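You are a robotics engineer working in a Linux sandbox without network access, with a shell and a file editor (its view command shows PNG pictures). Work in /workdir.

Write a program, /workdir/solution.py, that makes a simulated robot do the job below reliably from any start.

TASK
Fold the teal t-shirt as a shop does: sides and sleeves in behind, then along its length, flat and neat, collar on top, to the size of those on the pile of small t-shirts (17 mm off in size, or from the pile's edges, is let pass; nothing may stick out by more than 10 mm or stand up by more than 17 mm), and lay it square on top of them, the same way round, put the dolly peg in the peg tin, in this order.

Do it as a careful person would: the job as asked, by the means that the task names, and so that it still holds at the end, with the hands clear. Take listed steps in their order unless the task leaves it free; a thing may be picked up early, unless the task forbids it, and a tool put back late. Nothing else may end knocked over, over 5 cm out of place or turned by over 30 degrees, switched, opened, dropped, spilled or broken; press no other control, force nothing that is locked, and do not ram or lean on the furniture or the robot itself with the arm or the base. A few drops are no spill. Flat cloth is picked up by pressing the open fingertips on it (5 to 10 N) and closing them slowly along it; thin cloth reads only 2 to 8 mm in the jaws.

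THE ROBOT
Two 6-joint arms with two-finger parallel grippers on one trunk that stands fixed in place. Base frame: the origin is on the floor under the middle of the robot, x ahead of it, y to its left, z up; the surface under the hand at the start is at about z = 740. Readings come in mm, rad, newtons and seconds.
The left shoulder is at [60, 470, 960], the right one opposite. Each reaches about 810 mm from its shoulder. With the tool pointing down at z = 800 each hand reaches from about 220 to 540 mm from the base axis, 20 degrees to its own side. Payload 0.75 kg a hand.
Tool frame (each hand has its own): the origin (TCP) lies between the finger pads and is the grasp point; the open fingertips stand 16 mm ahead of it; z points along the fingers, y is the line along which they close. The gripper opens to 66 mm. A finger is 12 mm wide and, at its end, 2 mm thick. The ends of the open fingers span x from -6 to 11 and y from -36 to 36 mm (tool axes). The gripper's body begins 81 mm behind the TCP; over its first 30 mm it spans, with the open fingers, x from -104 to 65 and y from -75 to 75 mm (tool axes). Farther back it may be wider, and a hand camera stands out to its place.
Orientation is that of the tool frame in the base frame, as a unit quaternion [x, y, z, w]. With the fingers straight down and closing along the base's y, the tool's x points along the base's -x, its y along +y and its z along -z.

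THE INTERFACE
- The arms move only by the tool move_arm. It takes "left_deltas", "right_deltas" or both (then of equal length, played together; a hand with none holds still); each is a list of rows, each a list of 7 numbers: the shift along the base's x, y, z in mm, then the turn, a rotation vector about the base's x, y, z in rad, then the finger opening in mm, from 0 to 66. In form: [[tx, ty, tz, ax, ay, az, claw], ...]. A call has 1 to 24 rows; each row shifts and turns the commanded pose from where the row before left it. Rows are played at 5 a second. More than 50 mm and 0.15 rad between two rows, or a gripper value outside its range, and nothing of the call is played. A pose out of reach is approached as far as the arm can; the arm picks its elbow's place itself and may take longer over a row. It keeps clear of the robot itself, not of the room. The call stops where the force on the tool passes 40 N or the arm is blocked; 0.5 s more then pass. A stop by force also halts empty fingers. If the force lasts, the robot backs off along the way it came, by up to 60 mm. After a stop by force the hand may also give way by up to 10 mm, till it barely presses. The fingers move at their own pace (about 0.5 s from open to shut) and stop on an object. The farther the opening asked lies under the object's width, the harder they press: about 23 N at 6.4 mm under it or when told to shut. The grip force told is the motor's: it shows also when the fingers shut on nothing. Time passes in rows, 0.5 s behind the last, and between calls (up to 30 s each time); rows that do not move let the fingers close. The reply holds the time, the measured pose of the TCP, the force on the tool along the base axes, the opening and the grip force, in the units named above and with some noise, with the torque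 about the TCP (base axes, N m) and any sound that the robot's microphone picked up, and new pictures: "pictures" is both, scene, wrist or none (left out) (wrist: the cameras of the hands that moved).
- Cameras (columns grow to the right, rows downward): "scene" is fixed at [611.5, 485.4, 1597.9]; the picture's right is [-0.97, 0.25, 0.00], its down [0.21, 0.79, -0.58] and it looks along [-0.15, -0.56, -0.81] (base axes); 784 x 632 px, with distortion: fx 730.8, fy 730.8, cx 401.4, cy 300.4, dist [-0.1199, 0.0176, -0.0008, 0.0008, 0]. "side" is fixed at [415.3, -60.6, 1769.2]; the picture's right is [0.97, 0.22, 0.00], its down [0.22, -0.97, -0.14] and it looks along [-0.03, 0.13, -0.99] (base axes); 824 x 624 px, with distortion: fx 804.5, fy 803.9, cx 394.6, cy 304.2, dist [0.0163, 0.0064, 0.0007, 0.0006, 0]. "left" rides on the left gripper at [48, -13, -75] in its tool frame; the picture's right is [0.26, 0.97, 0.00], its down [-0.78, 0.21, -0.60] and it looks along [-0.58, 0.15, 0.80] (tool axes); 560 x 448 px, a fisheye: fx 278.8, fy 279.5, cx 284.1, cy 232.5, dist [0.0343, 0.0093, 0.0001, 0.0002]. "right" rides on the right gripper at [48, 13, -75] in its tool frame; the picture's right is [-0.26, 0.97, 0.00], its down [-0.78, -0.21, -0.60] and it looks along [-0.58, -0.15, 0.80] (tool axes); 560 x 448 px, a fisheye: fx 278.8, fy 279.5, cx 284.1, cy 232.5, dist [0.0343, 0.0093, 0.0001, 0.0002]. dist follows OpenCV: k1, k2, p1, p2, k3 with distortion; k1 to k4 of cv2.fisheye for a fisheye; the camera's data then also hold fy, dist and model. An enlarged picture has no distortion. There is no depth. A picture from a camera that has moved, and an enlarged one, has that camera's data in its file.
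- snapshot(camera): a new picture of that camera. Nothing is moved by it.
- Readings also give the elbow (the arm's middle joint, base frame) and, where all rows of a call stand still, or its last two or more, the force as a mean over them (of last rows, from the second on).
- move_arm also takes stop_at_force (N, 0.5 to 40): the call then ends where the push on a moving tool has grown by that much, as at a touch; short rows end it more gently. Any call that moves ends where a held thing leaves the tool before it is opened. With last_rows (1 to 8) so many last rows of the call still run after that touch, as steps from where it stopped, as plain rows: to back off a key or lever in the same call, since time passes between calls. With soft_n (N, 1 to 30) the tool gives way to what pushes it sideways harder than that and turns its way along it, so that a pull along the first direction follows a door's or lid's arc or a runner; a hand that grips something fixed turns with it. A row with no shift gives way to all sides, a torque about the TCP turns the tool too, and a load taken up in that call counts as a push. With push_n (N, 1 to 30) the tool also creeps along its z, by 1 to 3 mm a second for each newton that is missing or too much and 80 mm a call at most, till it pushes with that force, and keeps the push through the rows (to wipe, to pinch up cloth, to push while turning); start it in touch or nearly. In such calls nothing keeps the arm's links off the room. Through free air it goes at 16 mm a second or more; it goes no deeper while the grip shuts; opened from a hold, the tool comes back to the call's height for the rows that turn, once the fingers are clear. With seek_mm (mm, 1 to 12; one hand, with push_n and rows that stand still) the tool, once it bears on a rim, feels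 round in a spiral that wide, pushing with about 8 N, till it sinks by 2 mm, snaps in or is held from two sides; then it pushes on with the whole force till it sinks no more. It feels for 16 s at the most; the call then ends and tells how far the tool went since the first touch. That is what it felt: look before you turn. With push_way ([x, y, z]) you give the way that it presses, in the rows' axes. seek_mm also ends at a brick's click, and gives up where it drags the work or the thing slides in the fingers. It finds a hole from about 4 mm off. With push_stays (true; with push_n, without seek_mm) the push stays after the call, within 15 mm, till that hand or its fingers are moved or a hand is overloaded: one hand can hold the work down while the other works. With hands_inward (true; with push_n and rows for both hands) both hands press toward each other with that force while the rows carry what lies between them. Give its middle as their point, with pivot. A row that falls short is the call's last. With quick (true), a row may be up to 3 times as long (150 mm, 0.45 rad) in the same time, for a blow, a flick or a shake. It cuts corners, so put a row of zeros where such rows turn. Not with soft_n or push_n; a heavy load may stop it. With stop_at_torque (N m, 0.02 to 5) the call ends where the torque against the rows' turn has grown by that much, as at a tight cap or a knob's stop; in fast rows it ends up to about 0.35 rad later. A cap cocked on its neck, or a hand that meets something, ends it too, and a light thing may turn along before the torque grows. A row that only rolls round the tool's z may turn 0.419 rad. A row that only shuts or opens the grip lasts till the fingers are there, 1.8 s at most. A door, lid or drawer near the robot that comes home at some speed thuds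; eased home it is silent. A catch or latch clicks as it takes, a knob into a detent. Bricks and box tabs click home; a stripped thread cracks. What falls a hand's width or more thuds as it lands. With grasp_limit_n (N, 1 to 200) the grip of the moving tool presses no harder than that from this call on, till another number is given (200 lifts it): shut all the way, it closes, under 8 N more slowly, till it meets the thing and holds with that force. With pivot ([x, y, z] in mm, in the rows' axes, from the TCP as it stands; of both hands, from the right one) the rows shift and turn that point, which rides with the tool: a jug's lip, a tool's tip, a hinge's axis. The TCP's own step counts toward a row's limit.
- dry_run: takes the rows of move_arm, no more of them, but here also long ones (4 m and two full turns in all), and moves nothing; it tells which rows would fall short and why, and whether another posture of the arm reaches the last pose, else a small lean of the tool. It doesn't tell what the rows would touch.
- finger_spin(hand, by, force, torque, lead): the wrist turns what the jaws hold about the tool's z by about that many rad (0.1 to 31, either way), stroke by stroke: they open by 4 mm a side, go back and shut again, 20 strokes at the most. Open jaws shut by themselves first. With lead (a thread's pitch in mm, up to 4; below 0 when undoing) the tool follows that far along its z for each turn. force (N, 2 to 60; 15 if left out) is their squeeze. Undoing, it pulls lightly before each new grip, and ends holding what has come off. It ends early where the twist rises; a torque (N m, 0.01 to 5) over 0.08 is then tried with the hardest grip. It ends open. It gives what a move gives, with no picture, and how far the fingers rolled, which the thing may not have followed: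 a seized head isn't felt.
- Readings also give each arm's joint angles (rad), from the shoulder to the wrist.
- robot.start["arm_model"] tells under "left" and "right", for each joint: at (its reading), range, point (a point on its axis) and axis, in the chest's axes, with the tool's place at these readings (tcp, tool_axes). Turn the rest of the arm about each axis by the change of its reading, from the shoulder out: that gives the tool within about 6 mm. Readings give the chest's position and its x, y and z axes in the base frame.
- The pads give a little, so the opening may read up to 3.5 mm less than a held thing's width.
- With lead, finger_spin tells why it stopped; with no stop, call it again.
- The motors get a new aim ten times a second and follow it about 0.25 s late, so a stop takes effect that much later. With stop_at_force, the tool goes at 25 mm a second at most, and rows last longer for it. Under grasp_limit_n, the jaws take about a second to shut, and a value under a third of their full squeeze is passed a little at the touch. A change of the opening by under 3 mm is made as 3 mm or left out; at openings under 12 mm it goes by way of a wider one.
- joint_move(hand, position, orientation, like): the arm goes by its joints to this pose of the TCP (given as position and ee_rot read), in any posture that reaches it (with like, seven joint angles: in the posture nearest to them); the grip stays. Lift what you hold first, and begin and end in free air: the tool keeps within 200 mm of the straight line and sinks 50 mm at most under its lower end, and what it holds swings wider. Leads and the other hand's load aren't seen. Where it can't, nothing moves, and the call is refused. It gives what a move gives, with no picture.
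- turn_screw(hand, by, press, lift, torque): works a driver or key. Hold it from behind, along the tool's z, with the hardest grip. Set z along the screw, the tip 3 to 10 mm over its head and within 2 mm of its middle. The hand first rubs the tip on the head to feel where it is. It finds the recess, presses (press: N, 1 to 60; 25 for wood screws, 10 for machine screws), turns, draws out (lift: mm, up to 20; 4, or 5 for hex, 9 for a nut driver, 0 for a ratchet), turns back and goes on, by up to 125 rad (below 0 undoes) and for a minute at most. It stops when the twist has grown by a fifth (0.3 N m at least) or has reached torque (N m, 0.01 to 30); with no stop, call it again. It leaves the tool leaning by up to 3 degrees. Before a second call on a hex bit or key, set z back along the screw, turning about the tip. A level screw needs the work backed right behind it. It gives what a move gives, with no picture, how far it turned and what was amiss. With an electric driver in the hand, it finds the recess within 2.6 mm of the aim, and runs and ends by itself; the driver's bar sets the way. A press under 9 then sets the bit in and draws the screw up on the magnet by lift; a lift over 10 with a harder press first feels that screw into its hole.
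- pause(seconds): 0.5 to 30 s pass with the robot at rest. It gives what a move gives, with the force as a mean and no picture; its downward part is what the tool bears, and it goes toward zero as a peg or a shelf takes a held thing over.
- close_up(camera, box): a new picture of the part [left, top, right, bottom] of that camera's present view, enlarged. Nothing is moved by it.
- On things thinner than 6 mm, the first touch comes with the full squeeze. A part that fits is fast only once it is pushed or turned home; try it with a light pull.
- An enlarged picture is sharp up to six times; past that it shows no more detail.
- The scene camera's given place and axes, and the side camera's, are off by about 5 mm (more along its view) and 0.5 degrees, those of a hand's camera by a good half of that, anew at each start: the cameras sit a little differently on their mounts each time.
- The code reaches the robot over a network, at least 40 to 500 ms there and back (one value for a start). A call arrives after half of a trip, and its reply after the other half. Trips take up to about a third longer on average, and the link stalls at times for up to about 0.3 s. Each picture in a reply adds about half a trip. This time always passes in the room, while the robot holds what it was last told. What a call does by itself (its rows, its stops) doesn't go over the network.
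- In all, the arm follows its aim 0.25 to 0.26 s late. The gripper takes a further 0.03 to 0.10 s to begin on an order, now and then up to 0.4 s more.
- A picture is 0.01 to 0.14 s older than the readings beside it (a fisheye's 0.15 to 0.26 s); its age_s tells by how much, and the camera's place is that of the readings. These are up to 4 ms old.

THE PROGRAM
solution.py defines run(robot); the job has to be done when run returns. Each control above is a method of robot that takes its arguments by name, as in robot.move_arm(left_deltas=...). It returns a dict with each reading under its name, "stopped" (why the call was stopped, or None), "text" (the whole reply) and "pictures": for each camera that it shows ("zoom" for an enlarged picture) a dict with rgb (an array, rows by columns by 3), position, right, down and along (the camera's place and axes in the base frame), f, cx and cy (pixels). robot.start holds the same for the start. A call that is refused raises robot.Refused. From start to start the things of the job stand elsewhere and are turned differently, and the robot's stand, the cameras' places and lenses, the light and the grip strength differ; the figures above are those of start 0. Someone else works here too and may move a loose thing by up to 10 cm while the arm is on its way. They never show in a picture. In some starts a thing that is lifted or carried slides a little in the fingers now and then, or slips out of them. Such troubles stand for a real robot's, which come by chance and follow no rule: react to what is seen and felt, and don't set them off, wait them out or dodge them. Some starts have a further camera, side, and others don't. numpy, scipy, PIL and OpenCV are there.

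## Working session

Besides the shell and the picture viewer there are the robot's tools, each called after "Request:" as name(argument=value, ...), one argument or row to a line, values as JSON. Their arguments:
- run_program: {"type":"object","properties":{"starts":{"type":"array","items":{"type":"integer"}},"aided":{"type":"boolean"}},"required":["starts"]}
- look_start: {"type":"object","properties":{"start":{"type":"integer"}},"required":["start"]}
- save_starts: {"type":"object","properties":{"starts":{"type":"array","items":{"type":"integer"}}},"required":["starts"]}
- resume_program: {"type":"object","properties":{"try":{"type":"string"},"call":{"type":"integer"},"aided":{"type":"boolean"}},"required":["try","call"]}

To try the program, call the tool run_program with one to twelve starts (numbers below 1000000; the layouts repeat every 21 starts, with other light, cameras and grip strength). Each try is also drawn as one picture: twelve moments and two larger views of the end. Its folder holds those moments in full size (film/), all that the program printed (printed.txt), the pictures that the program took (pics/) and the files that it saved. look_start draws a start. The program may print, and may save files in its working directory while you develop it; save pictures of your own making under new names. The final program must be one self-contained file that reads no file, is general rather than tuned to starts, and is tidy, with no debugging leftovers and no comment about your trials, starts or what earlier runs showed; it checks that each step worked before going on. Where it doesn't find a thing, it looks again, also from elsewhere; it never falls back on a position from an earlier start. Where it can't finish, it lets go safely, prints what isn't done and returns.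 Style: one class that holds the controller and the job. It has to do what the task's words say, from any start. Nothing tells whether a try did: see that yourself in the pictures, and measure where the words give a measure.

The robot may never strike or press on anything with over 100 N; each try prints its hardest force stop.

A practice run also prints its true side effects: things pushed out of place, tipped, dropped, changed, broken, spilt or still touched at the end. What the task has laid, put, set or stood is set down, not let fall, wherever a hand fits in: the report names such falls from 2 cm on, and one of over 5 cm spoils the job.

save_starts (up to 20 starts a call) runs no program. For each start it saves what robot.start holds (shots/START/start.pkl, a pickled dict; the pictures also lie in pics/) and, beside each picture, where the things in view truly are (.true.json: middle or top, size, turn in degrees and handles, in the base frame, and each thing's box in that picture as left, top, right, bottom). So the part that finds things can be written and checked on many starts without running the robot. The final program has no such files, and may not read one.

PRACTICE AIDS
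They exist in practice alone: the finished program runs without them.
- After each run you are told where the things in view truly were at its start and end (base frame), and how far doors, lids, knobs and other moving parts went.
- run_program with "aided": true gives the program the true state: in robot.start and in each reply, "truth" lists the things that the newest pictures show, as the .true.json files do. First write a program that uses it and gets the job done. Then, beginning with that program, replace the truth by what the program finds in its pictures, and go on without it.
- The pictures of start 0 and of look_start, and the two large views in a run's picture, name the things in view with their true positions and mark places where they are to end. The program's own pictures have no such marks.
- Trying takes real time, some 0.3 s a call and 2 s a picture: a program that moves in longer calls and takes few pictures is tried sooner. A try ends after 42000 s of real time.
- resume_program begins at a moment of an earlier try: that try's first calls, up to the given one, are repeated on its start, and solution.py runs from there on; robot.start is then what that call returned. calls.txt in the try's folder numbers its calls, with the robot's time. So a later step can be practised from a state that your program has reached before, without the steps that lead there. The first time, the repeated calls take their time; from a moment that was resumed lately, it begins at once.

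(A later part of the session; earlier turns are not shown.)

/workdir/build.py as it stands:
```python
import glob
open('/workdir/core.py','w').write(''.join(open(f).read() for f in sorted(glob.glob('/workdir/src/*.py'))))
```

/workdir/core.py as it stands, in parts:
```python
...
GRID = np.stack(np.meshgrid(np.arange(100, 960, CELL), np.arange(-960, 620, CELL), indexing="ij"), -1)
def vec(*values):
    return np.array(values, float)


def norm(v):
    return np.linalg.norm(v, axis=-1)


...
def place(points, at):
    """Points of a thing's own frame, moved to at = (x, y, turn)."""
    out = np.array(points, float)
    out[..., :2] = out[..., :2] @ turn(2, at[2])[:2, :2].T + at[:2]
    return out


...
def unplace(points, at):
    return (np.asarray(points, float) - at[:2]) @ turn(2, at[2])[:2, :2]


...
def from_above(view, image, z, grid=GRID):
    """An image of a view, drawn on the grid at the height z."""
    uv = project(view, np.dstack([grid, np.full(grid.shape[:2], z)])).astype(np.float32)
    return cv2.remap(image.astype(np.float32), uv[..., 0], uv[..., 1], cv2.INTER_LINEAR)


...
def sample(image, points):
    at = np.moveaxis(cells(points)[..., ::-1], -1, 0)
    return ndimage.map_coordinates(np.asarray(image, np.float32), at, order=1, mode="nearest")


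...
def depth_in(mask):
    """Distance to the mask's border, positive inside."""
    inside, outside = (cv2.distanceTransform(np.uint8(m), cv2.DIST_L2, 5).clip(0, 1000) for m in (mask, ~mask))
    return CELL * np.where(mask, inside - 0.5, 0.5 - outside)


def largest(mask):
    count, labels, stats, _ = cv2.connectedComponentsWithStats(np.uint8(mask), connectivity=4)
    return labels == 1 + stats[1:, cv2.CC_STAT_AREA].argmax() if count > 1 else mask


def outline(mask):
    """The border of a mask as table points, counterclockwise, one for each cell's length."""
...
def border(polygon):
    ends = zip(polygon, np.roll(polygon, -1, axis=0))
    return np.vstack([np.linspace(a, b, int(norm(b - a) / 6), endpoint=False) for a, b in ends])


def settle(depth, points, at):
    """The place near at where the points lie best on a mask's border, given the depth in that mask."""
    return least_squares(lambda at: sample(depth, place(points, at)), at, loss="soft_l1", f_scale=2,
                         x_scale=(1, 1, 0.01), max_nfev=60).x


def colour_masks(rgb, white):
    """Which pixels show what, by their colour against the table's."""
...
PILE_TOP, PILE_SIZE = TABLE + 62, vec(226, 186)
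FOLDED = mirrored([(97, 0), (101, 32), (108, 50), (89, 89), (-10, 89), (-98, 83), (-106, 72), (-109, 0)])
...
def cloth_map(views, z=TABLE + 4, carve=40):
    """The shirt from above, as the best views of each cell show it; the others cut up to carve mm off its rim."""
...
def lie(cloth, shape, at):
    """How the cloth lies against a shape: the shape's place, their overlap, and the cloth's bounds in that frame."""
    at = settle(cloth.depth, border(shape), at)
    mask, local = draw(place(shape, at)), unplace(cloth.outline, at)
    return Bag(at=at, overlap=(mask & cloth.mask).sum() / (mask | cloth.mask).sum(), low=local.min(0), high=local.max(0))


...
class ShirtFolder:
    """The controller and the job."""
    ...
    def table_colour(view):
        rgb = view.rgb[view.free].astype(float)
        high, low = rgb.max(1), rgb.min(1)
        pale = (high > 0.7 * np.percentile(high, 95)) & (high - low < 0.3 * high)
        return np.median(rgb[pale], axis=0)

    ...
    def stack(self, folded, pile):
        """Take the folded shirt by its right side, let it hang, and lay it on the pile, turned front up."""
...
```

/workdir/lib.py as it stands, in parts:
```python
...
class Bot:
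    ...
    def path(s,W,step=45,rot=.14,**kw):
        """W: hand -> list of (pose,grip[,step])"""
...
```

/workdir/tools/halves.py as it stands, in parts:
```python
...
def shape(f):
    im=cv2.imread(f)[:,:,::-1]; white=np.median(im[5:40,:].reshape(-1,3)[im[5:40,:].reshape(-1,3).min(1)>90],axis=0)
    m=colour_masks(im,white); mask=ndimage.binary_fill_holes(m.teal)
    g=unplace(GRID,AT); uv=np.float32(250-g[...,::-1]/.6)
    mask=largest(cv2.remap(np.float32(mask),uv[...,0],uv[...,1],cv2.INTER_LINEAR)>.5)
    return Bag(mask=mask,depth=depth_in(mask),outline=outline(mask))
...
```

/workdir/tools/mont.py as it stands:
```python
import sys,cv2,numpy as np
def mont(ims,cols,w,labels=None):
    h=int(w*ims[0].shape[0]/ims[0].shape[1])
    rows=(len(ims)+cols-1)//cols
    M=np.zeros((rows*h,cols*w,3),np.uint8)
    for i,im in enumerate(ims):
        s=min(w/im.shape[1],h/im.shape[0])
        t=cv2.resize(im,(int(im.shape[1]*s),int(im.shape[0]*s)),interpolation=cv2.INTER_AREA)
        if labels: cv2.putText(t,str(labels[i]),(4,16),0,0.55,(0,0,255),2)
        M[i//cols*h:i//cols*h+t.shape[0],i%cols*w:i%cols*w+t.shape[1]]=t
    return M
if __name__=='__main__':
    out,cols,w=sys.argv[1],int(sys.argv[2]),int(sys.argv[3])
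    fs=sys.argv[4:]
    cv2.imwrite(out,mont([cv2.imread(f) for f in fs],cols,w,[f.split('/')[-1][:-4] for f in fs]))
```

Request:
run_program(
  starts=[164,165,166,167,168,169,170,171,172,173,174,175],
)

```text
start 164: the program ran to its end; ended at 1178 s after 516 calls; force stops 0; side effects: none; picture: runs/046_start164/film.png
truly, at the start (base frame, mm): teal t-shirt middle [543.0, -212.0, 766.0], its own corners (two of the hem, then the upper outer ends) [[561.0, -217.0, 741.0], [521.0, -164.0, 741.0], [495.0, -130.0, 745.0], [617.0, -278.0, 741.0]], the middle of its top edge [529.0, -98.0, 741.0], 24% lying open; dolly peg middle [365.0, 105.0, 747.0], turned -67.0 degrees; peg tin top [549.0, 50.0, 744.0], turned -90.0 degrees; peg tin middle [549.0, 50.0, 765.0], turned -90.0 degrees
truly, at the end (base frame, mm): teal t-shirt middle [600.0, -593.0, 815.0], its own corners (two of the hem, then the upper outer ends) [[667.0, -548.0, 804.0], [668.0, -595.0, 808.0], [612.0, -545.0, 805.0], [596.0, -584.0, 819.0]], the middle of its top edge [706.0, -536.0, 806.0], 27% lying open; dolly peg middle [550.0, 46.0, 751.0], turned -90.0 degrees; peg tin top [546.0, 48.0, 744.0], turned -90.0 degrees

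start 165: the program ran to its end; ended at 528 s after 245 calls; force stops 0; side effects: none; picture: runs/046_start165/film.png
truly, at the start (base frame, mm): teal t-shirt middle [455.0, -187.0, 766.0], its own corners (two of the hem, then the upper outer ends) [[472.0, -194.0, 741.0], [440.0, -135.0, 741.0], [420.0, -98.0, 745.0], [518.0, -263.0, 741.0]], the middle of its top edge [459.0, -72.0, 741.0], 24% lying open; dolly peg middle [294.0, 42.0, 747.0], turned 158.0 degrees; peg tin top [430.0, 151.0, 744.0], turned -86.0 degrees; peg tin middle [430.0, 151.0, 765.0], turned -86.0 degrees
truly, at the end (base frame, mm): teal t-shirt middle [349.0, -631.0, 813.0], its own corners (two of the hem, then the upper outer ends) [[397.0, -514.0, 802.0], [435.0, -640.0, 811.0], [383.0, -568.0, 803.0], [374.0, -584.0, 819.0]], the middle of its top edge [453.0, -592.0, 804.0], 28% lying open; dolly peg middle [426.0, 162.0, 751.0], turned 97.0 degrees; peg tin top [424.0, 159.0, 744.0], turned -84.0 degrees; folded orange t-shirt middle [357.0, -626.0, 792.0], turned -73.0 degrees; folded grey t-shirt middle [368.0, -625.0, 771.0], turned -71.0 degrees; folded yellow t-shirt middle [361.0, -625.0, 750.0], turned -72.0 degrees

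start 166: the program ran to its end; ended at 656 s after 266 calls; force stops 0; side effects: none; picture: runs/046_start166/film.png
truly, at the start (base frame, mm): teal t-shirt middle [435.0, -159.0, 766.0], its own corners (two of the hem, then the upper outer ends) [[449.0, -172.0, 741.0], [440.0, -106.0, 741.0], [433.0, -64.0, 745.0], [468.0, -252.0, 741.0]], the middle of its top edge [479.0, -52.0, 741.0], 24% lying open; dolly peg middle [321.0, 69.0, 747.0], turned 31.0 degrees; peg tin top [503.0, 176.0, 744.0], turned -86.0 degrees; peg tin middle [503.0, 176.0, 765.0], turned -86.0 degrees
truly, at the end (base frame, mm): teal t-shirt middle [535.0, -495.0, 814.0], its own corners (two of the hem, then the upper outer ends) [[605.0, -421.0, 804.0], [603.0, -503.0, 808.0], [597.0, -456.0, 803.0], [559.0, -445.0, 818.0]], the middle of its top edge [640.0, -459.0, 804.0], 28% lying open; dolly peg middle [502.0, 178.0, 751.0], turned 94.0 degrees; peg tin top [502.0, 178.0, 744.0], turned -86.0 degrees; folded orange t-shirt middle [546.0, -494.0, 792.0], turned -83.0 degrees; folded grey t-shirt middle [557.0, -491.0, 771.0], turned -81.0 degrees; folded yellow t-shirt middle [550.0, -490.0, 750.0], turned -82.0 degrees

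start 167: the program ran to its end; ended at 556 s after 243 calls; force stops 0; side effects: none; picture: runs/046_start167/film.png
truly, at the start (base frame, mm): teal t-shirt middle [416.0, -269.0, 766.0], its own corners (two of the hem, then the upper outer ends) [[435.0, -269.0, 741.0], [384.0, -226.0, 741.0], [352.0, -199.0, 745.0], [502.0, -317.0, 741.0]], the middle of its top edge [379.0, -160.0, 741.0], 24% lying open; dolly peg middle [409.0, 22.0, 747.0], turned -20.0 degrees; peg tin top [588.0, -133.0, 744.0], turned -74.0 degrees; peg tin middle [588.0, -133.0, 765.0], turned -74.0 degrees
truly, at the end (base frame, mm): teal t-shirt middle [340.0, -699.0, 815.0], its own corners (two of the hem, then the upper outer ends) [[399.0, -664.0, 810.0], [433.0, -757.0, 807.0], [373.0, -646.0, 804.0], [364.0, -659.0, 819.0]], the middle of its top edge [454.0, -699.0, 806.0], 27% lying open; dolly peg middle [594.0, -130.0, 751.0], turned -74.0 degrees; peg tin top [586.0, -130.0, 744.0], turned -74.0 degrees; folded orange t-shirt middle [346.0, -702.0, 792.0], turned -84.0 degrees; folded grey t-shirt middle [359.0, -698.0, 771.0], turned -82.0 degrees; folded yellow t-shirt middle [352.0, -698.0, 750.0], turned -83.0 degrees

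start 168: the program ran to its end; ended at 574 s after 249 calls; force stops 0; side effects: none; picture: runs/046_start168/film.png
truly, at the start (base frame, mm): teal t-shirt middle [537.0, -149.0, 766.0], its own corners (two of the hem, then the upper outer ends) [[555.0, -156.0, 741.0], [524.0, -97.0, 741.0], [503.0, -60.0, 745.0], [600.0, -225.0, 741.0]], the middle of its top edge [542.0, -34.0, 741.0], 24% lying open; dolly peg middle [365.0, -16.0, 747.0], turned -144.0 degrees; peg tin top [659.0, 114.0, 744.0], turned -96.0 degrees; folded orange t-shirt middle [521.0, -539.0, 792.0], turned -58.0 degrees; folded grey t-shirt middle [529.0, -539.0, 771.0], turned -57.0 degrees; folded yellow t-shirt middle [522.0, -538.0, 750.0], turned -60.0 degrees
truly, at the end (base frame, mm): teal t-shirt middle [512.0, -539.0, 813.0], its own corners (two of the hem, then the upper outer ends) [[571.0, -452.0, 809.0], [592.0, -522.0, 811.0], [541.0, -472.0, 803.0], [518.0, -467.0, 815.0]], the middle of its top edge [606.0, -481.0, 804.0], 28% lying open; dolly peg middle [644.0, 127.0, 751.0], turned -92.0 degrees; peg tin top [643.0, 128.0, 744.0], turned -94.0 degrees; folded orange t-shirt middle [521.0, -539.0, 792.0], turned -58.0 degrees; folded grey t-shirt middle [530.0, -539.0, 771.0], turned -57.0 degrees; folded yellow t-shirt middle [522.0, -538.0, 750.0], turned -60.0 degrees

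start 169: the program ran to its end; ended at 839 s after 370 calls; force stops 0; side effects: none; picture: runs/046_start169/film.png
truly, at the start (base frame, mm): teal t-shirt middle [396.0, -360.0, 766.0], its own corners (two of the hem, then the upper outer ends) [[414.0, -366.0, 741.0], [379.0, -309.0, 741.0], [356.0, -274.0, 745.0], [464.0, -432.0, 741.0]], the middle of its top edge [394.0, -245.0, 741.0], 24% lying open; dolly peg middle [321.0, -199.0, 747.0], turned -173.0 degrees; peg tin top [542.0, -47.0, 744.0], turned -109.0 degrees; folded orange t-shirt middle [374.0, -682.0, 792.0], turned -95.0 degrees; peg tin middle [542.0, -47.0, 765.0], turned -109.0 degrees; folded grey t-shirt middle [384.0, -688.0, 771.0], turned -94.0 degrees; folded yellow t-shirt middle [378.0, -684.0, 750.0], turned -96.0 degrees
truly, at the end (base frame, mm): teal t-shirt middle [370.0, -680.0, 813.0], its own corners (two of the hem, then the upper outer ends) [[450.0, -640.0, 804.0], [433.0, -724.0, 804.0], [405.0, -654.0, 816.0], [427.0, -643.0, 810.0]], the middle of its top edge [488.0, -694.0, 803.0], 30% lying open; dolly peg middle [546.0, -45.0, 751.0], turned -92.0 degrees; peg tin top [541.0, -46.0, 744.0], turned -109.0 degrees; folded orange t-shirt middle [374.0, -682.0, 792.0], turned -95.0 degrees; folded grey t-shirt middle [384.0, -688.0, 771.0], turned -94.0 degrees; folded yellow t-shirt middle [378.0, -684.0, 750.0], turned -97.0 degrees

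start 170: the program ran to its end; ended at 829 s after 359 calls; force stops 1, the hardest at 52 N; side effects: none; picture: runs/046_start170/film.png
truly, at the start (base frame, mm): teal t-shirt middle [391.0, -325.0, 766.0], its own corners (two of the hem, then the upper outer ends) [[408.0, -332.0, 741.0], [376.0, -274.0, 741.0], [355.0, -238.0, 745.0], [455.0, -401.0, 741.0]], the middle of its top edge [393.0, -211.0, 741.0], 24% lying open; dolly peg middle [284.0, 20.0, 747.0], turned 141.0 degrees; peg tin top [471.0, -41.0, 744.0], turned -91.0 degrees; peg tin middle [471.0, -41.0, 765.0], turned -91.0 degrees; folded orange t-shirt middle [380.0, -717.0, 792.0], turned -117.0 degrees; folded grey t-shirt middle [387.0, -720.0, 771.0], turned -116.0 degrees; folded yellow t-shirt middle [384.0, -712.0, 750.0], turned -118.0 degrees
truly, at the end (base frame, mm): teal t-shirt middle [373.0, -712.0, 814.0], its own corners (two of the hem, then the upper outer ends) [[451.0, -738.0, 817.0], [425.0, -786.0, 808.0], [436.0, -686.0, 804.0], [377.0, -722.0, 819.0]], the middle of its top edge [477.0, -762.0, 804.0], 27% lying open; dolly peg middle [473.0, -38.0, 751.0], turned -108.0 degrees; peg tin top [471.0, -36.0, 744.0], turned -91.0 degrees; folded orange t-shirt middle [381.0, -717.0, 792.0], turned -117.0 degrees; folded grey t-shirt middle [387.0, -720.0, 771.0], turned -116.0 degrees; folded yellow t-shirt middle [383.0, -712.0, 750.0], turned -118.0 degrees

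start 171: the program ran to its end; ended at 849 s after 333 calls; force stops 0; side effects: none; picture: runs/046_start171/film.png
truly, at the start (base frame, mm): teal t-shirt middle [487.0, -306.0, 766.0], its own corners (two of the hem, then the upper outer ends) [[503.0, -316.0, 741.0], [483.0, -252.0, 741.0], [469.0, -212.0, 745.0], [536.0, -392.0, 741.0]], the middle of its top edge [512.0, -193.0, 741.0], 24% lying open; dolly peg middle [481.0, -50.0, 747.0], turned -76.0 degrees; peg tin top [475.0, 106.0, 744.0], turned 43.0 degrees; peg tin middle [475.0, 106.0, 765.0], turned 43.0 degrees
truly, at the end (base frame, mm): teal t-shirt middle [536.0, -652.0, 814.0], its own corners (two of the hem, then the upper outer ends) [[582.0, -581.0, 809.0], [574.0, -603.0, 808.0], [549.0, -553.0, 804.0], [558.0, -603.0, 828.0]], the middle of its top edge [645.0, -610.0, 804.0], 27% lying open; dolly peg middle [481.0, 111.0, 751.0], turned 45.0 degrees; peg tin top [478.0, 109.0, 744.0], turned 44.0 degrees; folded orange t-shirt middle [544.0, -649.0, 792.0], turned -59.0 degrees

start 172: the program ran to its end; ended at 526 s after 234 calls; force stops 0; side effects: none; picture: runs/046_start172/film.png
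truly, at the start (base frame, mm): teal t-shirt middle [440.0, -165.0, 766.0], its own corners (two of the hem, then the upper outer ends) [[458.0, -172.0, 741.0], [425.0, -114.0, 741.0], [403.0, -78.0, 745.0], [504.0, -240.0, 741.0]], the middle of its top edge [442.0, -51.0, 741.0], 24% lying open; dolly peg middle [240.0, 81.0, 747.0], turned -20.0 degrees; peg tin top [403.0, 161.0, 744.0], turned -61.0 degrees; peg tin middle [403.0, 161.0, 765.0], turned -61.0 degrees
truly, at the end (base frame, mm): teal t-shirt middle [454.0, -581.0, 814.0], its own corners (two of the hem, then the upper outer ends) [[514.0, -492.0, 806.0], [543.0, -584.0, 806.0], [464.0, -535.0, 804.0], [463.0, -517.0, 814.0]], the middle of its top edge [555.0, -533.0, 806.0], 28% lying open; dolly peg middle [398.0, 158.0, 751.0], turned -59.0 degrees; peg tin top [401.0, 159.0, 744.0], turned -60.0 degrees; folded orange t-shirt middle [461.0, -574.0, 792.0], turned -70.0 degrees; folded grey t-shirt middle [472.0, -576.0, 771.0], turned -68.0 degrees; folded yellow t-shirt middle [465.0, -576.0, 750.0], turned -69.0 degrees

start 173: the program ran to its end; ended at 571 s after 251 calls; force stops 1, the hardest at 47 N; side effects: none; picture: runs/046_start173/film.png
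truly, at the start (base frame, mm): teal t-shirt middle [335.0, -171.0, 766.0], its own corners (two of the hem, then the upper outer ends) [[350.0, -182.0, 741.0], [334.0, -117.0, 741.0], [324.0, -76.0, 745.0], [377.0, -260.0, 741.0]], the middle of its top edge [368.0, -60.0, 741.0], 24% lying open; dolly peg middle [325.0, 33.0, 747.0], turned 161.0 degrees; peg tin top [470.0, 115.0, 744.0], turned -88.0 degrees; peg tin middle [470.0, 115.0, 765.0], turned -88.0 degrees
truly, at the end (base frame, mm): teal t-shirt middle [514.0, -666.0, 814.0], its own corners (two of the hem, then the upper outer ends) [[584.0, -603.0, 804.0], [595.0, -661.0, 805.0], [536.0, -609.0, 803.0], [527.0, -633.0, 816.0]], the middle of its top edge [622.0, -631.0, 806.0], 27% lying open; dolly peg middle [468.0, 113.0, 751.0], turned 92.0 degrees; peg tin top [468.0, 114.0, 744.0], turned -88.0 degrees; folded orange t-shirt middle [518.0, -666.0, 792.0], turned -69.0 degrees; folded grey t-shirt middle [529.0, -667.0, 771.0], turned -68.0 degrees

start 174: the program ran to its end; ended at 504 s after 241 calls; force stops 0; side effects: none; picture: runs/046_start174/film.png
truly, at the start (base frame, mm): teal t-shirt middle [494.0, -134.0, 766.0], its own corners (two of the hem, then the upper outer ends) [[512.0, -139.0, 741.0], [475.0, -84.0, 741.0], [451.0, -49.0, 745.0], [564.0, -204.0, 741.0]], the middle of its top edge [488.0, -19.0, 741.0], 24% lying open; dolly peg middle [295.0, 24.0, 747.0], turned -158.0 degrees; peg tin top [654.0, 105.0, 744.0], turned -112.0 degrees; folded orange t-shirt middle [540.0, -505.0, 792.0], turned -107.0 degrees; folded grey t-shirt middle [549.0, -513.0, 771.0], turned -106.0 degrees; folded yellow t-shirt middle [544.0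, -505.0, 750.0], turned -109.0 degrees; peg tin middle [654.0, 105.0, 765.0], turned -112.0 degrees
truly, at the end (base frame, mm): teal t-shirt middle [532.0, -498.0, 813.0], its own corners (two of the hem, then the upper outer ends) [[641.0, -482.0, 804.0], [595.0, -537.0, 806.0], [563.0, -468.0, 806.0], [561.0, -454.0, 820.0]], the middle of its top edge [641.0, -529.0, 804.0], 28% lying open; dolly peg middle [643.0, 112.0, 751.0], turned -114.0 degrees; peg tin top [639.0, 114.0, 744.0], turned -113.0 degrees; folded orange t-shirt middle [540.0, -506.0, 792.0], turned -107.0 degrees; folded grey t-shirt middle [549.0, -514.0, 771.0], turned -106.0 degrees; folded yellow t-shirt middle [544.0, -505.0, 750.0], turned -109.0 degrees

start 175: the program ran to its end; ended at 531 s after 222 calls; force stops 0; side effects: none; picture: runs/046_start175/film.png
truly, at the start (base frame, mm): teal t-shirt middle [522.0, -88.0, 766.0], its own corners (two of the hem, then the upper outer ends) [[540.0, -91.0, 741.0], [495.0, -42.0, 741.0], [465.0, -12.0, 745.0], [602.0, -146.0, 741.0]], the middle of its top edge [496.0, 24.0, 741.0], 24% lying open; dolly peg middle [338.0, 143.0, 747.0], turned 146.0 degrees; peg tin top [586.0, 206.0, 744.0], turned -104.0 degrees; peg tin middle [586.0, 206.0, 765.0], turned -104.0 degrees
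truly, at the end (base frame, mm): teal t-shirt middle [504.0, -619.0, 813.0], its own corners (two of the hem, then the upper outer ends) [[560.0, -555.0, 811.0], [592.0, -633.0, 808.0], [539.0, -567.0, 803.0], [527.0, -583.0, 822.0]], the middle of its top edge [612.0, -567.0, 805.0], 29% lying open; dolly peg middle [584.0, 215.0, 751.0], turned -103.0 degrees; peg tin top [584.0, 213.0, 744.0], turned -104.0 degrees; folded orange t-shirt middle [508.0, -614.0, 792.0], turned -70.0 degrees; folded grey t-shirt middle [519.0, -616.0, 771.0], turned -68.0 degrees; folded yellow t-shirt middle [512.0, -616.0, 750.0], turned -69.0 degrees
```

```bash
cd /workdir; for r in runs/046_*; do echo $r $(cat $r/printed.txt) $(ls $r/pics | wc -l); done; ls runs/046_start164 runs/046_start164/film; ls runs/046_start164/pics | tail -30; cat runs/046_start164/pics/$(ls runs/046_start164/pics | grep json | tail -1)
```

```text
runs/046_start164 340
runs/046_start165 172
runs/046_start166 184
runs/046_start167 168
runs/046_start168 178
runs/046_start169 254
runs/046_start170 276
runs/046_start171 238
runs/046_start172 164
runs/046_start173 186
runs/046_start174 168
runs/046_start175 158
runs/046_start164:
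calls.txt
film
film.png
pics
printed.txt
solution.py

runs/046_start164/film:
00_0s.png
01_65s.png
02_111s.png
03_170s.png
04_249s.png
05_355s.png
06_580s.png
07_667s.png
08_754s.png
09_859s.png
10_961s.png
11_1178s.png
490_right.json
490_right.png
504_right.json
504_right.png
512_right.json
512_right.png
516_right.json
516_right.png
521_right.json
521_right.png
536_right.json
536_right.png
538_left.json
538_left.png
540_left.json
540_left.png
547_left.json
547_left.png
549_left.json
549_left.png
550_left.json
550_left.png
552_left.json
552_left.png
554_left.json
554_left.png
561_left.json
561_left.png
562_left.json
562_left.png
{"position": [430.4, 128.3, 1060.4], "right": [0.4541, 0.8886, -0.0647], "down": [0.5387, -0.216, 0.8143], "along": [0.7096, -0.4046, -0.5768], "f": 278.8, "cx": 284.1, "cy": 232.5, "fy": 279.5, "dist": [0.0343, 0.0093, 0.0001, 0.0002], "model": "fisheye", "age_s": 0.21}
```

View /workdir/runs/046_start164/film.png

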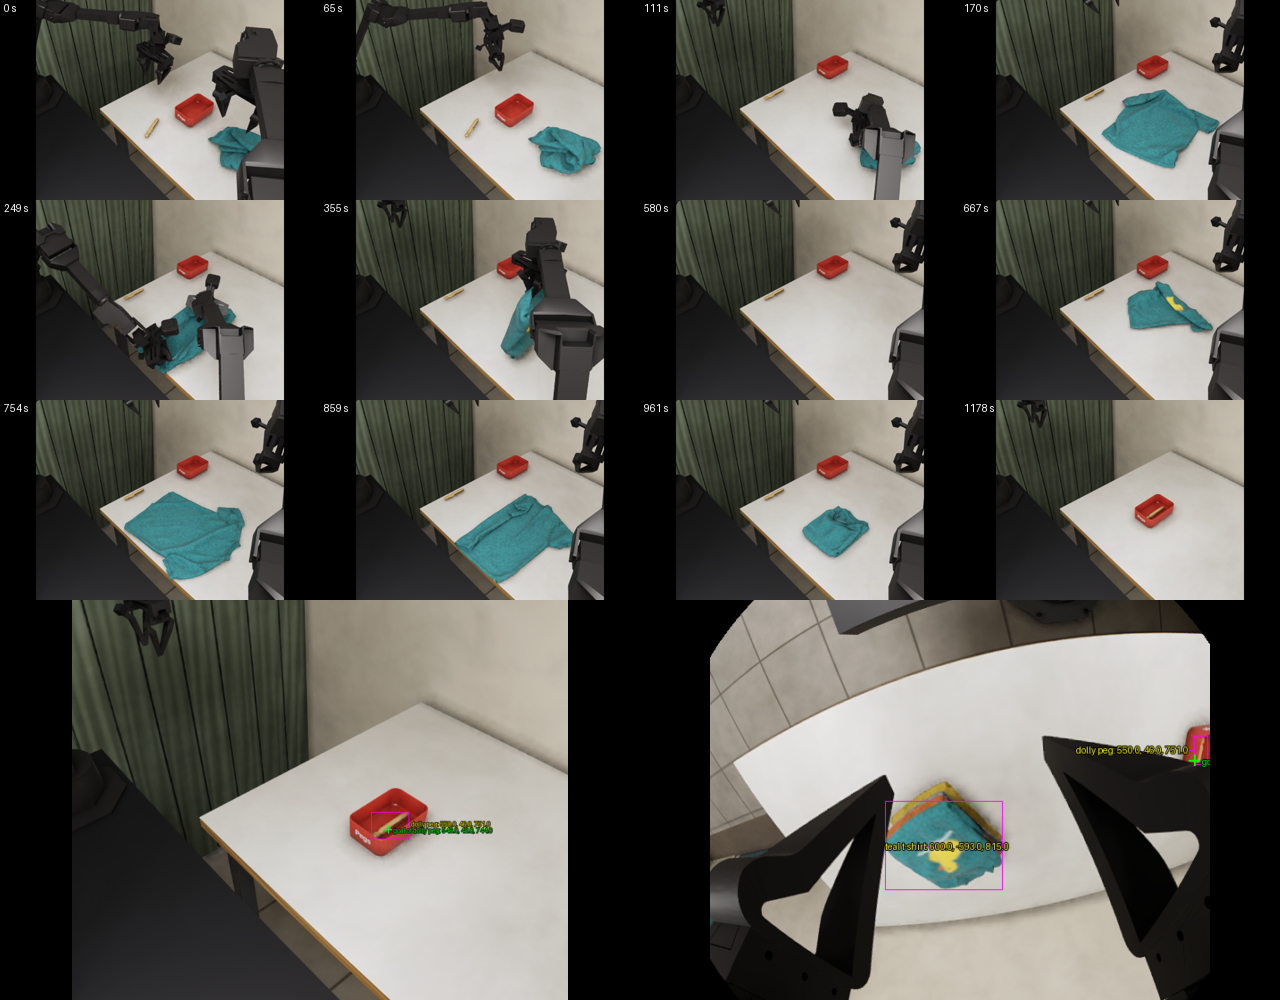

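```bash
cd /workdir; cat tools/off.py | head -60; cat > tools/judge.py <<'E'
"""end state of unaided runs: last picture above the pile against the bare pile's picture from the same place"""
from off import *
import json,glob,os
def load(f):
    d=json.load(open(f)); rgb=cv2.imread(f[:-4]+'png')[:,:,::-1].copy()
    u,_,v=np.linalg.svd(np.column_stack([d['right'],d['down'],d['along']]))
    w=Bag(rgb=rgb,position=vec(*d['position']),axes=u@v,focal=vec(d['f'],d['fy']),centre=vec(d['cx'],d['cy']),fisheye=True,dist=vec(*d['dist']),file=f)
    w.free=np.ones(rgb.shape[:2],bool); return w
ims=[]
for r in sys.argv[2:]:
    fs=sorted(glob.glob(r+'/pics/*_right.json'),key=lambda f:int(os.path.basename(f).split('_')[0])); ds=[json.load(open(f)) for f in fs]
    idx=[i for i,d in enumerate(ds) if d['position'][2]>1080 and d['along'][2]<-.8 and d['position'][1]<-300 and i>8]
    last=idx[-1]; same=[i for i in idx if norm(vec(*ds[i]['position'])-ds[last]['position'])<45 and norm(vec(*ds[i]['along'])-ds[last]['along'])<.15]
    white=ShirtFolder.table_colour(load(fs[1])); vs=[load(fs[i]) for i in same]
    for v in vs: v.masks=colour_masks(v.rgb,white)
    area=[(from_above(v,v.masks.pile,793)>.5).sum()*4 for v in vs]
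    bare=[v for v,a in zip(vs,area) if largest(from_above(v,v.masks.pile,793)>.5).sum()*4>25000]; B=bare[-1]; V=vs[-1]
    m=ndimage.binary_fill_holes(largest(from_above(B,B.masks.pile,793)>.5)); dep=depth_in(m)
    at=min((settle(dep,border(FOLDED),vec(*GRID[m].mean(0),a)) for a in(-.6,0,.6)),key=lambda at:abs(sample(dep,place(border(FOLDED),at))).mean())
    P=unplace(outline(m),at); c=cloth_map([V],PILE_TOP+12); L=unplace(c.outline,at)
    over=np.r_[P.min(0)-L.min(0),L.max(0)-P.max(0)]
    print(r,'lays',len(bare),'pile',np.ptp(P,axis=0).round(),'shirt',np.ptp(L,axis=0).round(),'over(back,right,collar,left)',over.round())
    g=np.stack(np.meshgrid(np.arange(150,-150,-.7),np.arange(140,-140,-.7),indexing='ij'),-1)
    im=np.uint8(from_above(V,V.rgb,PILE_TOP+12,place(g,at)))[:,:,::-1].copy()
    cv2.polylines(im,[np.int32((vec(140,150)-P[:,::-1])/.7)],True,(0,0,255),1); cv2.putText(im,r.split('start')[1],(4,18),0,.6,(0,0,255),2); ims.append(im)
    cv2.imwrite(r+'/end.jpg',im)
cv2.imwrite(sys.argv[1],mont(ims,4,400))
E
rm -f a.png; python tools/judge.py a.png runs/046_*
```

```text
import sys; sys.path.insert(0,'/workdir'); sys.path.insert(0,'/workdir/tools')
import build
from core import *
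import pickle, glob, time, os
from mont import mont
np.set_printoptions(precision=1,suppress=True,linewidth=200)
def replay(run,cls=ShirtFolder):
    """yields (folder, entry, name, picture)"""
    log=pickle.load(open(run+'/log.pkl','rb')); F=cls(Bag(start=log[0])); F.truth={}; F.log=log
    for e in log:
        if 'left_position' in e: F.reply=e
        for t in e.get('truth',[]) or []: F.truth[t['name']]={**F.truth.get(t['name'],{}),**t}
        for n,p in e['pics'].items():
            if not os.path.exists(run+'/'+p['file']): continue
            p=dict(p); p['rgb']=cv2.imread(run+'/'+p['file'])[:,:,::-1].copy(); yield F,e,n,p
def disp(top,box=None):
    "grid image -> x up, y left"
    if box: (c0,r0),(c1,r1)=np.int32(cells([[box[0],box[2]],[box[1],box[3]]])); top=top[r0:r1,c0:c1]
    return np.ascontiguousarray(np.uint8(np.clip(top[::-1,::-1],0,255)))
runs/046_start164 lays 2 pile [216. 177.] shirt [222. 185.] over(back,right,collar,left) [-2.  3.  8.  5.]
runs/046_start165 lays 1 pile [217. 178.] shirt [227. 195.] over(back,right,collar,left) [ 3.  3.  7. 14.]
runs/046_start166 lays 1 pile [215. 177.] shirt [225. 193.] over(back,right,collar,left) [-1.  6. 10. 11.]
runs/046_start167 lays 1 pile [217. 178.] shirt [217. 200.] over(back,right,collar,left) [ 1. 11. -1. 12.]
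runs/046_start168 lays 1 pile [215. 175.] shirt [226. 191.] over(back,right,collar,left) [-0.  7. 11.  9.]
runs/046_start169 lays 1 pile [219. 180.] shirt [230. 202.] over(back,right,collar,left) [ 1. 10. 10. 12.]
runs/046_start170 lays 1 pile [217. 179.] shirt [229. 188.] over(back,right,collar,left) [ 2.  5. 10.  3.]
runs/046_start171 lays 1 pile [217. 178.] shirt [228. 189.] over(back,right,collar,left) [3. 7. 9. 3.]
runs/046_start172 lays 1 pile [217. 179.] shirt [223. 197.] over(back,right,collar,left) [1. 9. 5. 8.]
runs/046_start173 lays 1 pile [217. 179.] shirt [226. 191.] over(back,right,collar,left) [3. 9. 7. 3.]
runs/046_start174 lays 1 pile [219. 181.] shirt [228. 193.] over(back,right,collar,left) [ 6.  3.  3. 10.]
runs/046_start175 lays 1 pile [220. 182.] shirt [234. 198.] over(back,right,collar,left) [ 1.  8. 14.  8.]
```

View /workdir/a.png

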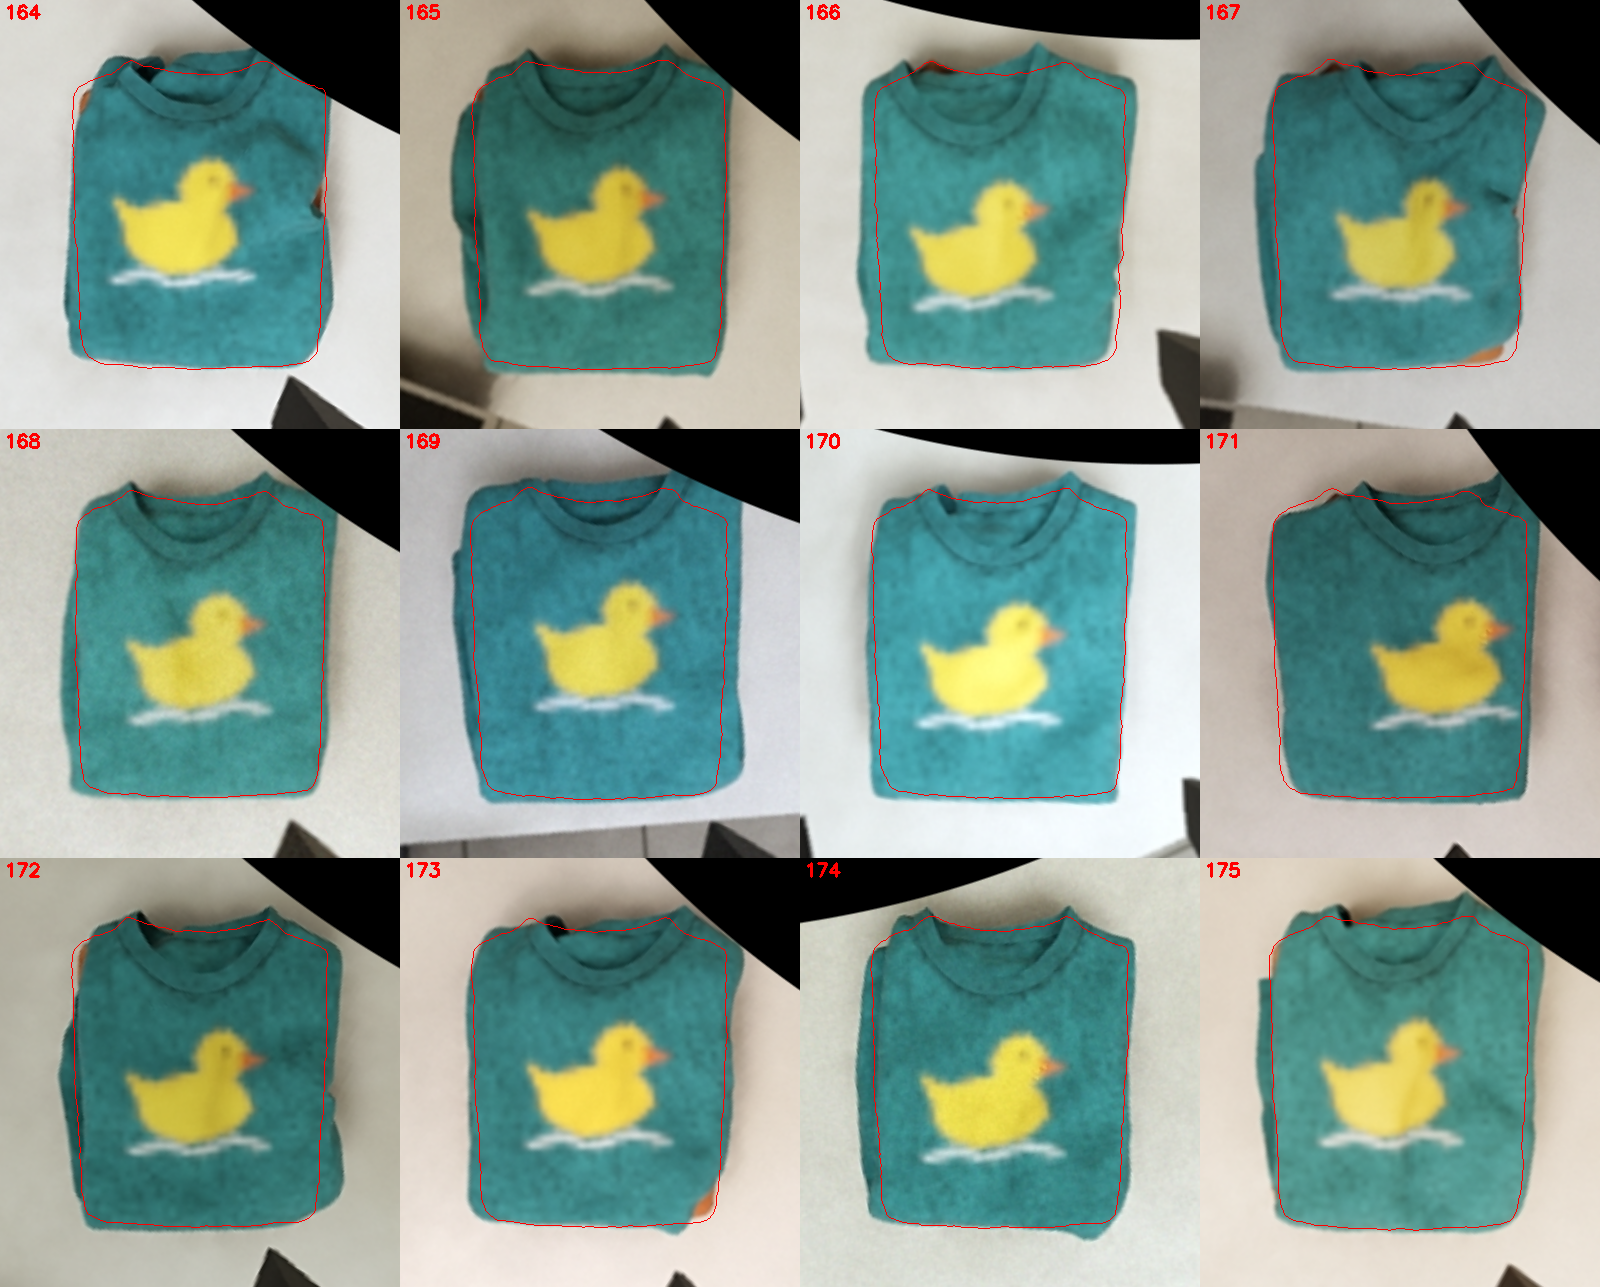

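```bash
cd /workdir; python - <<'E'
import pickle,glob,json
for r in sorted(glob.glob('runs/045_*'))[:3]:
    log=pickle.load(open(r+'/log.pkl','rb')); T={}
    for e in log:
        for t in e.get('truth',[]) or []: T[t['name']]={**T.get(t['name'],{}),**t}
    print(r)
    for k,v in T.items(): print('  ',v)
E
for r in runs/045_*; do echo $r; grep LYING $r/out.txt | tail -1 | cut -c1-200;  grep REPORT $r/out.txt | tail -1 | cut -c1-200; done
```

```text
runs/045_start144
   {'name': 'teal t-shirt', 'centre': [355.0, -634.0, 813.0], 'corners': [[278.0, -734.0, 805.0], [495.0, -692.0, 812.0], [420.0, -523.0, 812.0], [233.0, -602.0, 815.0]], 'top_z': 830.0, 'own_corners': [[436.0, -579.0, 810.0], [433.0, -615.0, 813.0], [409.0, -565.0, 803.0], [378.0, -582.0, 816.0]], 'lies_open': 0.28, 'neck': [462.0, -600.0, 804.0]}
   {'name': 'dolly peg', 'centre': [426.0, 154.0, 751.0], 'size': [15.0, 107.0, 15.0], 'yaw': 98.0, 'tilt': 0, 'foot_top_z': [744.0, 759.0]}
   {'name': 'peg tin', 'top': [428.0, 153.0, 744.0], 'size': [94.0, 144.0], 'yaw': -84.0, 'centre': [428.0, 153.0, 765.0], 'tilt': 0, 'foot_top_z': [740.0, 790.0]}
   {'name': 'folded orange t-shirt', 'centre': [360.0, -632.0, 792.0], 'size': [189.0, 229.0, 21.0], 'yaw': -72.0, 'tilt': 0, 'foot_top_z': [782.0, 802.0]}
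   {'name': 'folded grey t-shirt', 'centre': [370.0, -631.0, 771.0], 'size': [189.0, 229.0, 21.0], 'yaw': -71.0, 'tilt': 0, 'foot_top_z': [758.0, 783.0]}
   {'name': 'folded yellow t-shirt', 'centre': [363.0, -626.0, 750.0], 'size': [189.0, 229.0, 21.0], 'yaw': -74.0, 'tilt': 0, 'foot_top_z': [738.0, 762.0]}
runs/045_start145
   {'name': 'teal t-shirt', 'centre': [529.0, -503.0, 814.0], 'corners': [[453.0, -598.0, 811.0], [648.0, -574.0, 811.0], [620.0, -406.0, 805.0], [423.0, -449.0, 808.0]], 'top_z': 834.0, 'own_corners': [[618.0, -464.0, 805.0], [618.0, -521.0, 807.0], [569.0, -459.0, 803.0], [512.0, -444.0, 811.0]], 'lies_open': 0.26, 'neck': [634.0, -470.0, 804.0]}
   {'name': 'dolly peg', 'centre': [506.0, 168.0, 751.0], 'size': [15.0, 107.0, 15.0], 'yaw': 94.0, 'tilt': 0, 'foot_top_z': [744.0, 759.0]}
   {'name': 'peg tin', 'top': [506.0, 169.0, 744.0], 'size': [94.0, 144.0], 'yaw': -86.0, 'centre': [506.0, 169.0, 765.0], 'tilt': 0, 'foot_top_z': [740.0, 790.0]}
   {'name': 'folded orange t-shirt', 'centre': [544.0, -495.0, 792.0], 'size': [189.0, 229.0, 21.0], 'yaw': -83.0, 'tilt': 0, 'foot_top_z': [782.0, 802.0]}
   {'name': 'folded grey t-shirt', 'centre': [557.0, -492.0, 771.0], 'size': [189.0, 229.0, 21.0], 'yaw': -81.0, 'tilt': 0, 'foot_top_z': [758.0, 783.0]}
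   {'name': 'folded yellow t-shirt', 'centre': [550.0, -491.0, 750.0], 'size': [189.0, 229.0, 21.0], 'yaw': -82.0, 'tilt': 0, 'foot_top_z': [738.0, 762.0]}
runs/045_start146
   {'name': 'teal t-shirt', 'centre': [339.0, -710.0, 814.0], 'corners': [[247.0, -799.0, 815.0], [464.0, -787.0, 799.0], [435.0, -617.0, 804.0], [227.0, -645.0, 814.0]], 'top_z': 834.0, 'own_corners': [[417.0, -661.0, 808.0], [422.0, -726.0, 808.0], [379.0, -645.0, 803.0], [359.0, -710.0, 813.0]], 'lies_open': 0.28, 'neck': [458.0, -698.0, 805.0]}
   {'name': 'dolly peg', 'centre': [591.0, -131.0, 751.0], 'size': [15.0, 107.0, 15.0], 'yaw': -72.0, 'tilt': 0, 'foot_top_z': [744.0, 759.0]}
   {'name': 'peg tin', 'top': [587.0, -131.0, 744.0], 'size': [94.0, 144.0], 'yaw': -73.0, 'centre': [587.0, -131.0, 765.0], 'tilt': 0, 'foot_top_z': [740.0, 790.0]}
   {'name': 'folded orange t-shirt', 'centre': [347.0, -702.0, 792.0], 'size': [189.0, 229.0, 21.0], 'yaw': -84.0, 'tilt': 0, 'foot_top_z': [782.0, 802.0]}
   {'name': 'folded grey t-shirt', 'centre': [359.0, -699.0, 771.0], 'size': [189.0, 229.0, 21.0], 'yaw': -82.0, 'tilt': 0, 'foot_top_z': [758.0, 783.0]}
   {'name': 'folded yellow t-shirt', 'centre': [352.0, -697.0, 750.0], 'size': [189.0, 229.0, 21.0], 'yaw': -83.0, 'tilt': 0, 'foot_top_z': [738.0, 762.0]}
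runs/045_start144
LYING [[3, -4], [3, -4], [3, -4], [3, -4]] over [-3.9  4.9  7.4 -5.6] size [229.4 185.3] 0.946
REPORT on3 com [-5. -0.] neck [107.  -1.] [[-110, -72], [110, -99], [91, 85], [-112, 68]] z 11.0 28.0 slab [360.0, -632.0] -72.0
runs/045_start145
LYING [[-6, 0], [-1, 0], [-1, -5], [-6, -5]] over [ 0.9  0.2 -5.  -4. ] size [222.7 184.3] 0.943
REPORT on5 com [-16.  -6.] neck [92. 14.] [[-103, -91], [94, -91], [86, 79], [-114, 60]] z 12.0 32.0 slab [544.0, -495.0] -83.0
runs/045_start146
LYING [[3, -5], [-3, -5], [-3, 1], [3, 1]] over [-0.3  3.4  0.8 -1. ] size [226.5 186.2] 0.939
REPORT on3 com [-9. -7.] neck [111.  -8.] [[-110, -86], [107, -97], [96, 75], [-113, 69]] z 12.0 32.0 slab [347.0, -702.0] -84.0
runs/045_start147
LYING [[3, 0], [2, 0], [2, 1], [3, 1]] over [-7.5  6.5 -4.   1.4] size [214.8 193.8] 0.939
REPORT on4 com [-7.  0.] neck [106.  -0.] [[-93, -83], [82, -106], [101, 78], [-110, 68]] z 13.0 39.0 slab [519.0, -534.0] -60.0
runs/045_start148
LYING [[4, 0], [1, 1], [1, 5], [5, 5]] over [-10.4  -4.6  -6.   -0.9] size [211.3 179.9] 0.898
REPORT on8 com [-6.  4.] neck [97.  0.] [[-95, -69], [116, -53], [88, 89], [-105, 67]] z 13.0 34.0 slab [375.0, -683.0] -95.0
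runs/045_start149
LYING [[7, -3], [-1, -2], [-1, 8], [8, 7]] over [ 2.2 -4.8  1.   1.8] size [229.4 183.1] 0.917
REPORT on8 com [-6.  4.] neck [ 95. -21.] [[-105, -76], [107, -80], [104, 81], [-84, 93]] z 12.0 34.0 slab [381.0, -717.0] -117.0
runs/045_start150
LYING [[6, -5], [0, -5], [0, 1], [6, 1]] over [-2.   2.9  9.   0.2] size [232.4 189.6] 0.921
REPORT on4 com [-5. -3.] neck [115.  -4.] [[-105, -89], [108, -100], [105, 74], [-104, 80]] z 11.0 29.0 slab [544.0, -649.0] -59.0
runs/045_start153
LYING [[5, 1], [4, 1], [4, 2], [5, 2]] over [-7.5 -0.4  4.3  0.2] size [222.9 185.7] 0.954
REPORT on4 com [-4.  4.] neck [106.  18.] [[-98, -68], [95, -90], [106, 86], [-102, 84]] z 12.0 34.0 slab [540.0, -505.0] -107.0
runs/045_start156
LYING [[-2, 3], [3, 3], [3, -2], [-2, -2]] over [-1.7  3.   2.6  3.5] size [224.8 193.5] 0.943
REPORT on4 com [-12.   2.] neck [100.   0.] [[-103, -80], [99, -95], [85, 86], [-112, 75]] z 12.0 33.0 slab [514.0, -645.0] -115.0
runs/045_start157
LYING [[-1, -3], [-5, -3], [-5, 1], [-1, 1]] over [ 4.4 -0.3  5.5 -1.7] size [238.5 182.1] 0.898
REPORT on3 com [-12.  -3.] neck [107.  -4.] [[-111, -79], [113, -94], [87, 70], [-115, 65]] z 12.0 35.0 slab [383.0, -621.0] -67.0
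runs/045_start160
LYING [[16, -18], [-8, -16], [-6, 10], [18, 9]] over [-0.9 15.6 15.  14.6] size [236.8 227.4] 0.846
REPORT on15 com [-8.  6.] neck [117.  -0.] [[-95, -102], [79, -101], [77, 107], [-105, 75]] z 12.0 33.0 slab [736.0, -249.0] -47.0
runs/045_start163
LYING [[6, -4], [0, -4], [0, 4], [6, 4]] over [-6.7  5.   0.8  1.5] size [220.  188.8] 0.957
REPORT on4 com [-6.  2.] neck [103.  -8.] [[-105, -72], [82, -104], [101, 79], [-102, 88]] z 13.0 33.0 slab [432.0, -750.0] -72.0
```

```bash
cd /workdir; cat > tools/t5.py <<'E'
from off import *
for r in sorted(glob.glob('runs/045_*')):
    log=pickle.load(open(r+'/log.pkl','rb'))
    ks=[i for i,e in enumerate(log) if e['call'][0]=='snapshot' and 'right' in e['pics'] and e['pics']['right']['position'][2]>1080 and e['pics']['right']['along'][2]<-.8 and e['pics']['right']['position'][1]<-300]
    e=log[ks[-1]]; d=e['pics']['right']; rgb=cv2.imread(r+'/'+d['file'])[:,:,::-1].copy()
    u,_,v=np.linalg.svd(np.column_stack([d['right'],d['down'],d['along']]))
    w=Bag(rgb=rgb,position=vec(*d['position']),axes=u@v,focal=vec(d['f'],d['fy']),centre=vec(d['cx'],d['cy']),fisheye=True,dist=vec(*d['dist']))
    w.free=np.ones(rgb.shape[:2],bool); white=ShirtFolder.table_colour(w); w.masks=colour_masks(rgb,white)
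    out=[]
    for z in(12,14):
        c=cloth_map([w],PILE_TOP+z); f=lie(c,FOLDED,vec(*c.centre,e['things']['pile'][2])); out+=[f.high-f.low,np.ptp(unplace(c.outline,e['things']['pile']),axis=0)]
    print(r,*out,[l for l in open(r+'/out.txt') if l.startswith('LYING')][-1].split('size')[1].strip())
E
python tools/t5.py
```

```text
runs/045_start144 [231.1 186.2] [236.8 184.8] [230.8 184.7] [236.7 182.9] [229.4 185.3] 0.946
runs/045_start145 [223.7 185.4] [223.5 184.8] [223.5 184.1] [223.2 183.3] [222.7 184.3] 0.943
runs/045_start146 [223.7 185.9] [222.3 187.8] [223.3 184.9] [221.6 187. ] [226.5 186.2] 0.939
runs/045_start147 [217.3 192.2] [218.8 191.7] [217.3 191.1] [218.2 190.7] [214.8 193.8] 0.939
runs/045_start148 [206.9 179.4] [204.9 180.5] [206.8 178.8] [204.4 180.2] [211.3 179.9] 0.898
runs/045_start149 [228.6 182. ] [228.7 181.6] [227.3 181.4] [227.4 180.7] [229.4 183.1] 0.917
runs/045_start150 [231.4 188.6] [231.4 188.8] [230.7 187.7] [230.8 188.2] [232.4 189.6] 0.921
runs/045_start153 [222.7 187.1] [223.  187.7] [220.3 186.7] [220.5 187. ] [222.9 185.7] 0.954
runs/045_start156 [224.6 194.1] [225.2 193.5] [224.7 192.4] [224.6 192.4] [224.8 193.5] 0.943
runs/045_start157 [238.  182.4] [236.9 187.2] [236.3 183.1] [236.2 186.9] [238.5 182.1] 0.898Traceback (most recent call last):
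  File "/workdir/tools/t5.py", line 11, in <module>
    c=cloth_map([w],PILE_TOP+z); f=lie(c,FOLDED,vec(*c.centre,e['things']['pile'][2])); out+=[f.high-f.low,np.ptp(unplace(c.outline,e['things']['pile']),axis=0)]
                                                     ^^^^^^^^
AttributeError: 'NoneType' object has no attribute 'centre'
```

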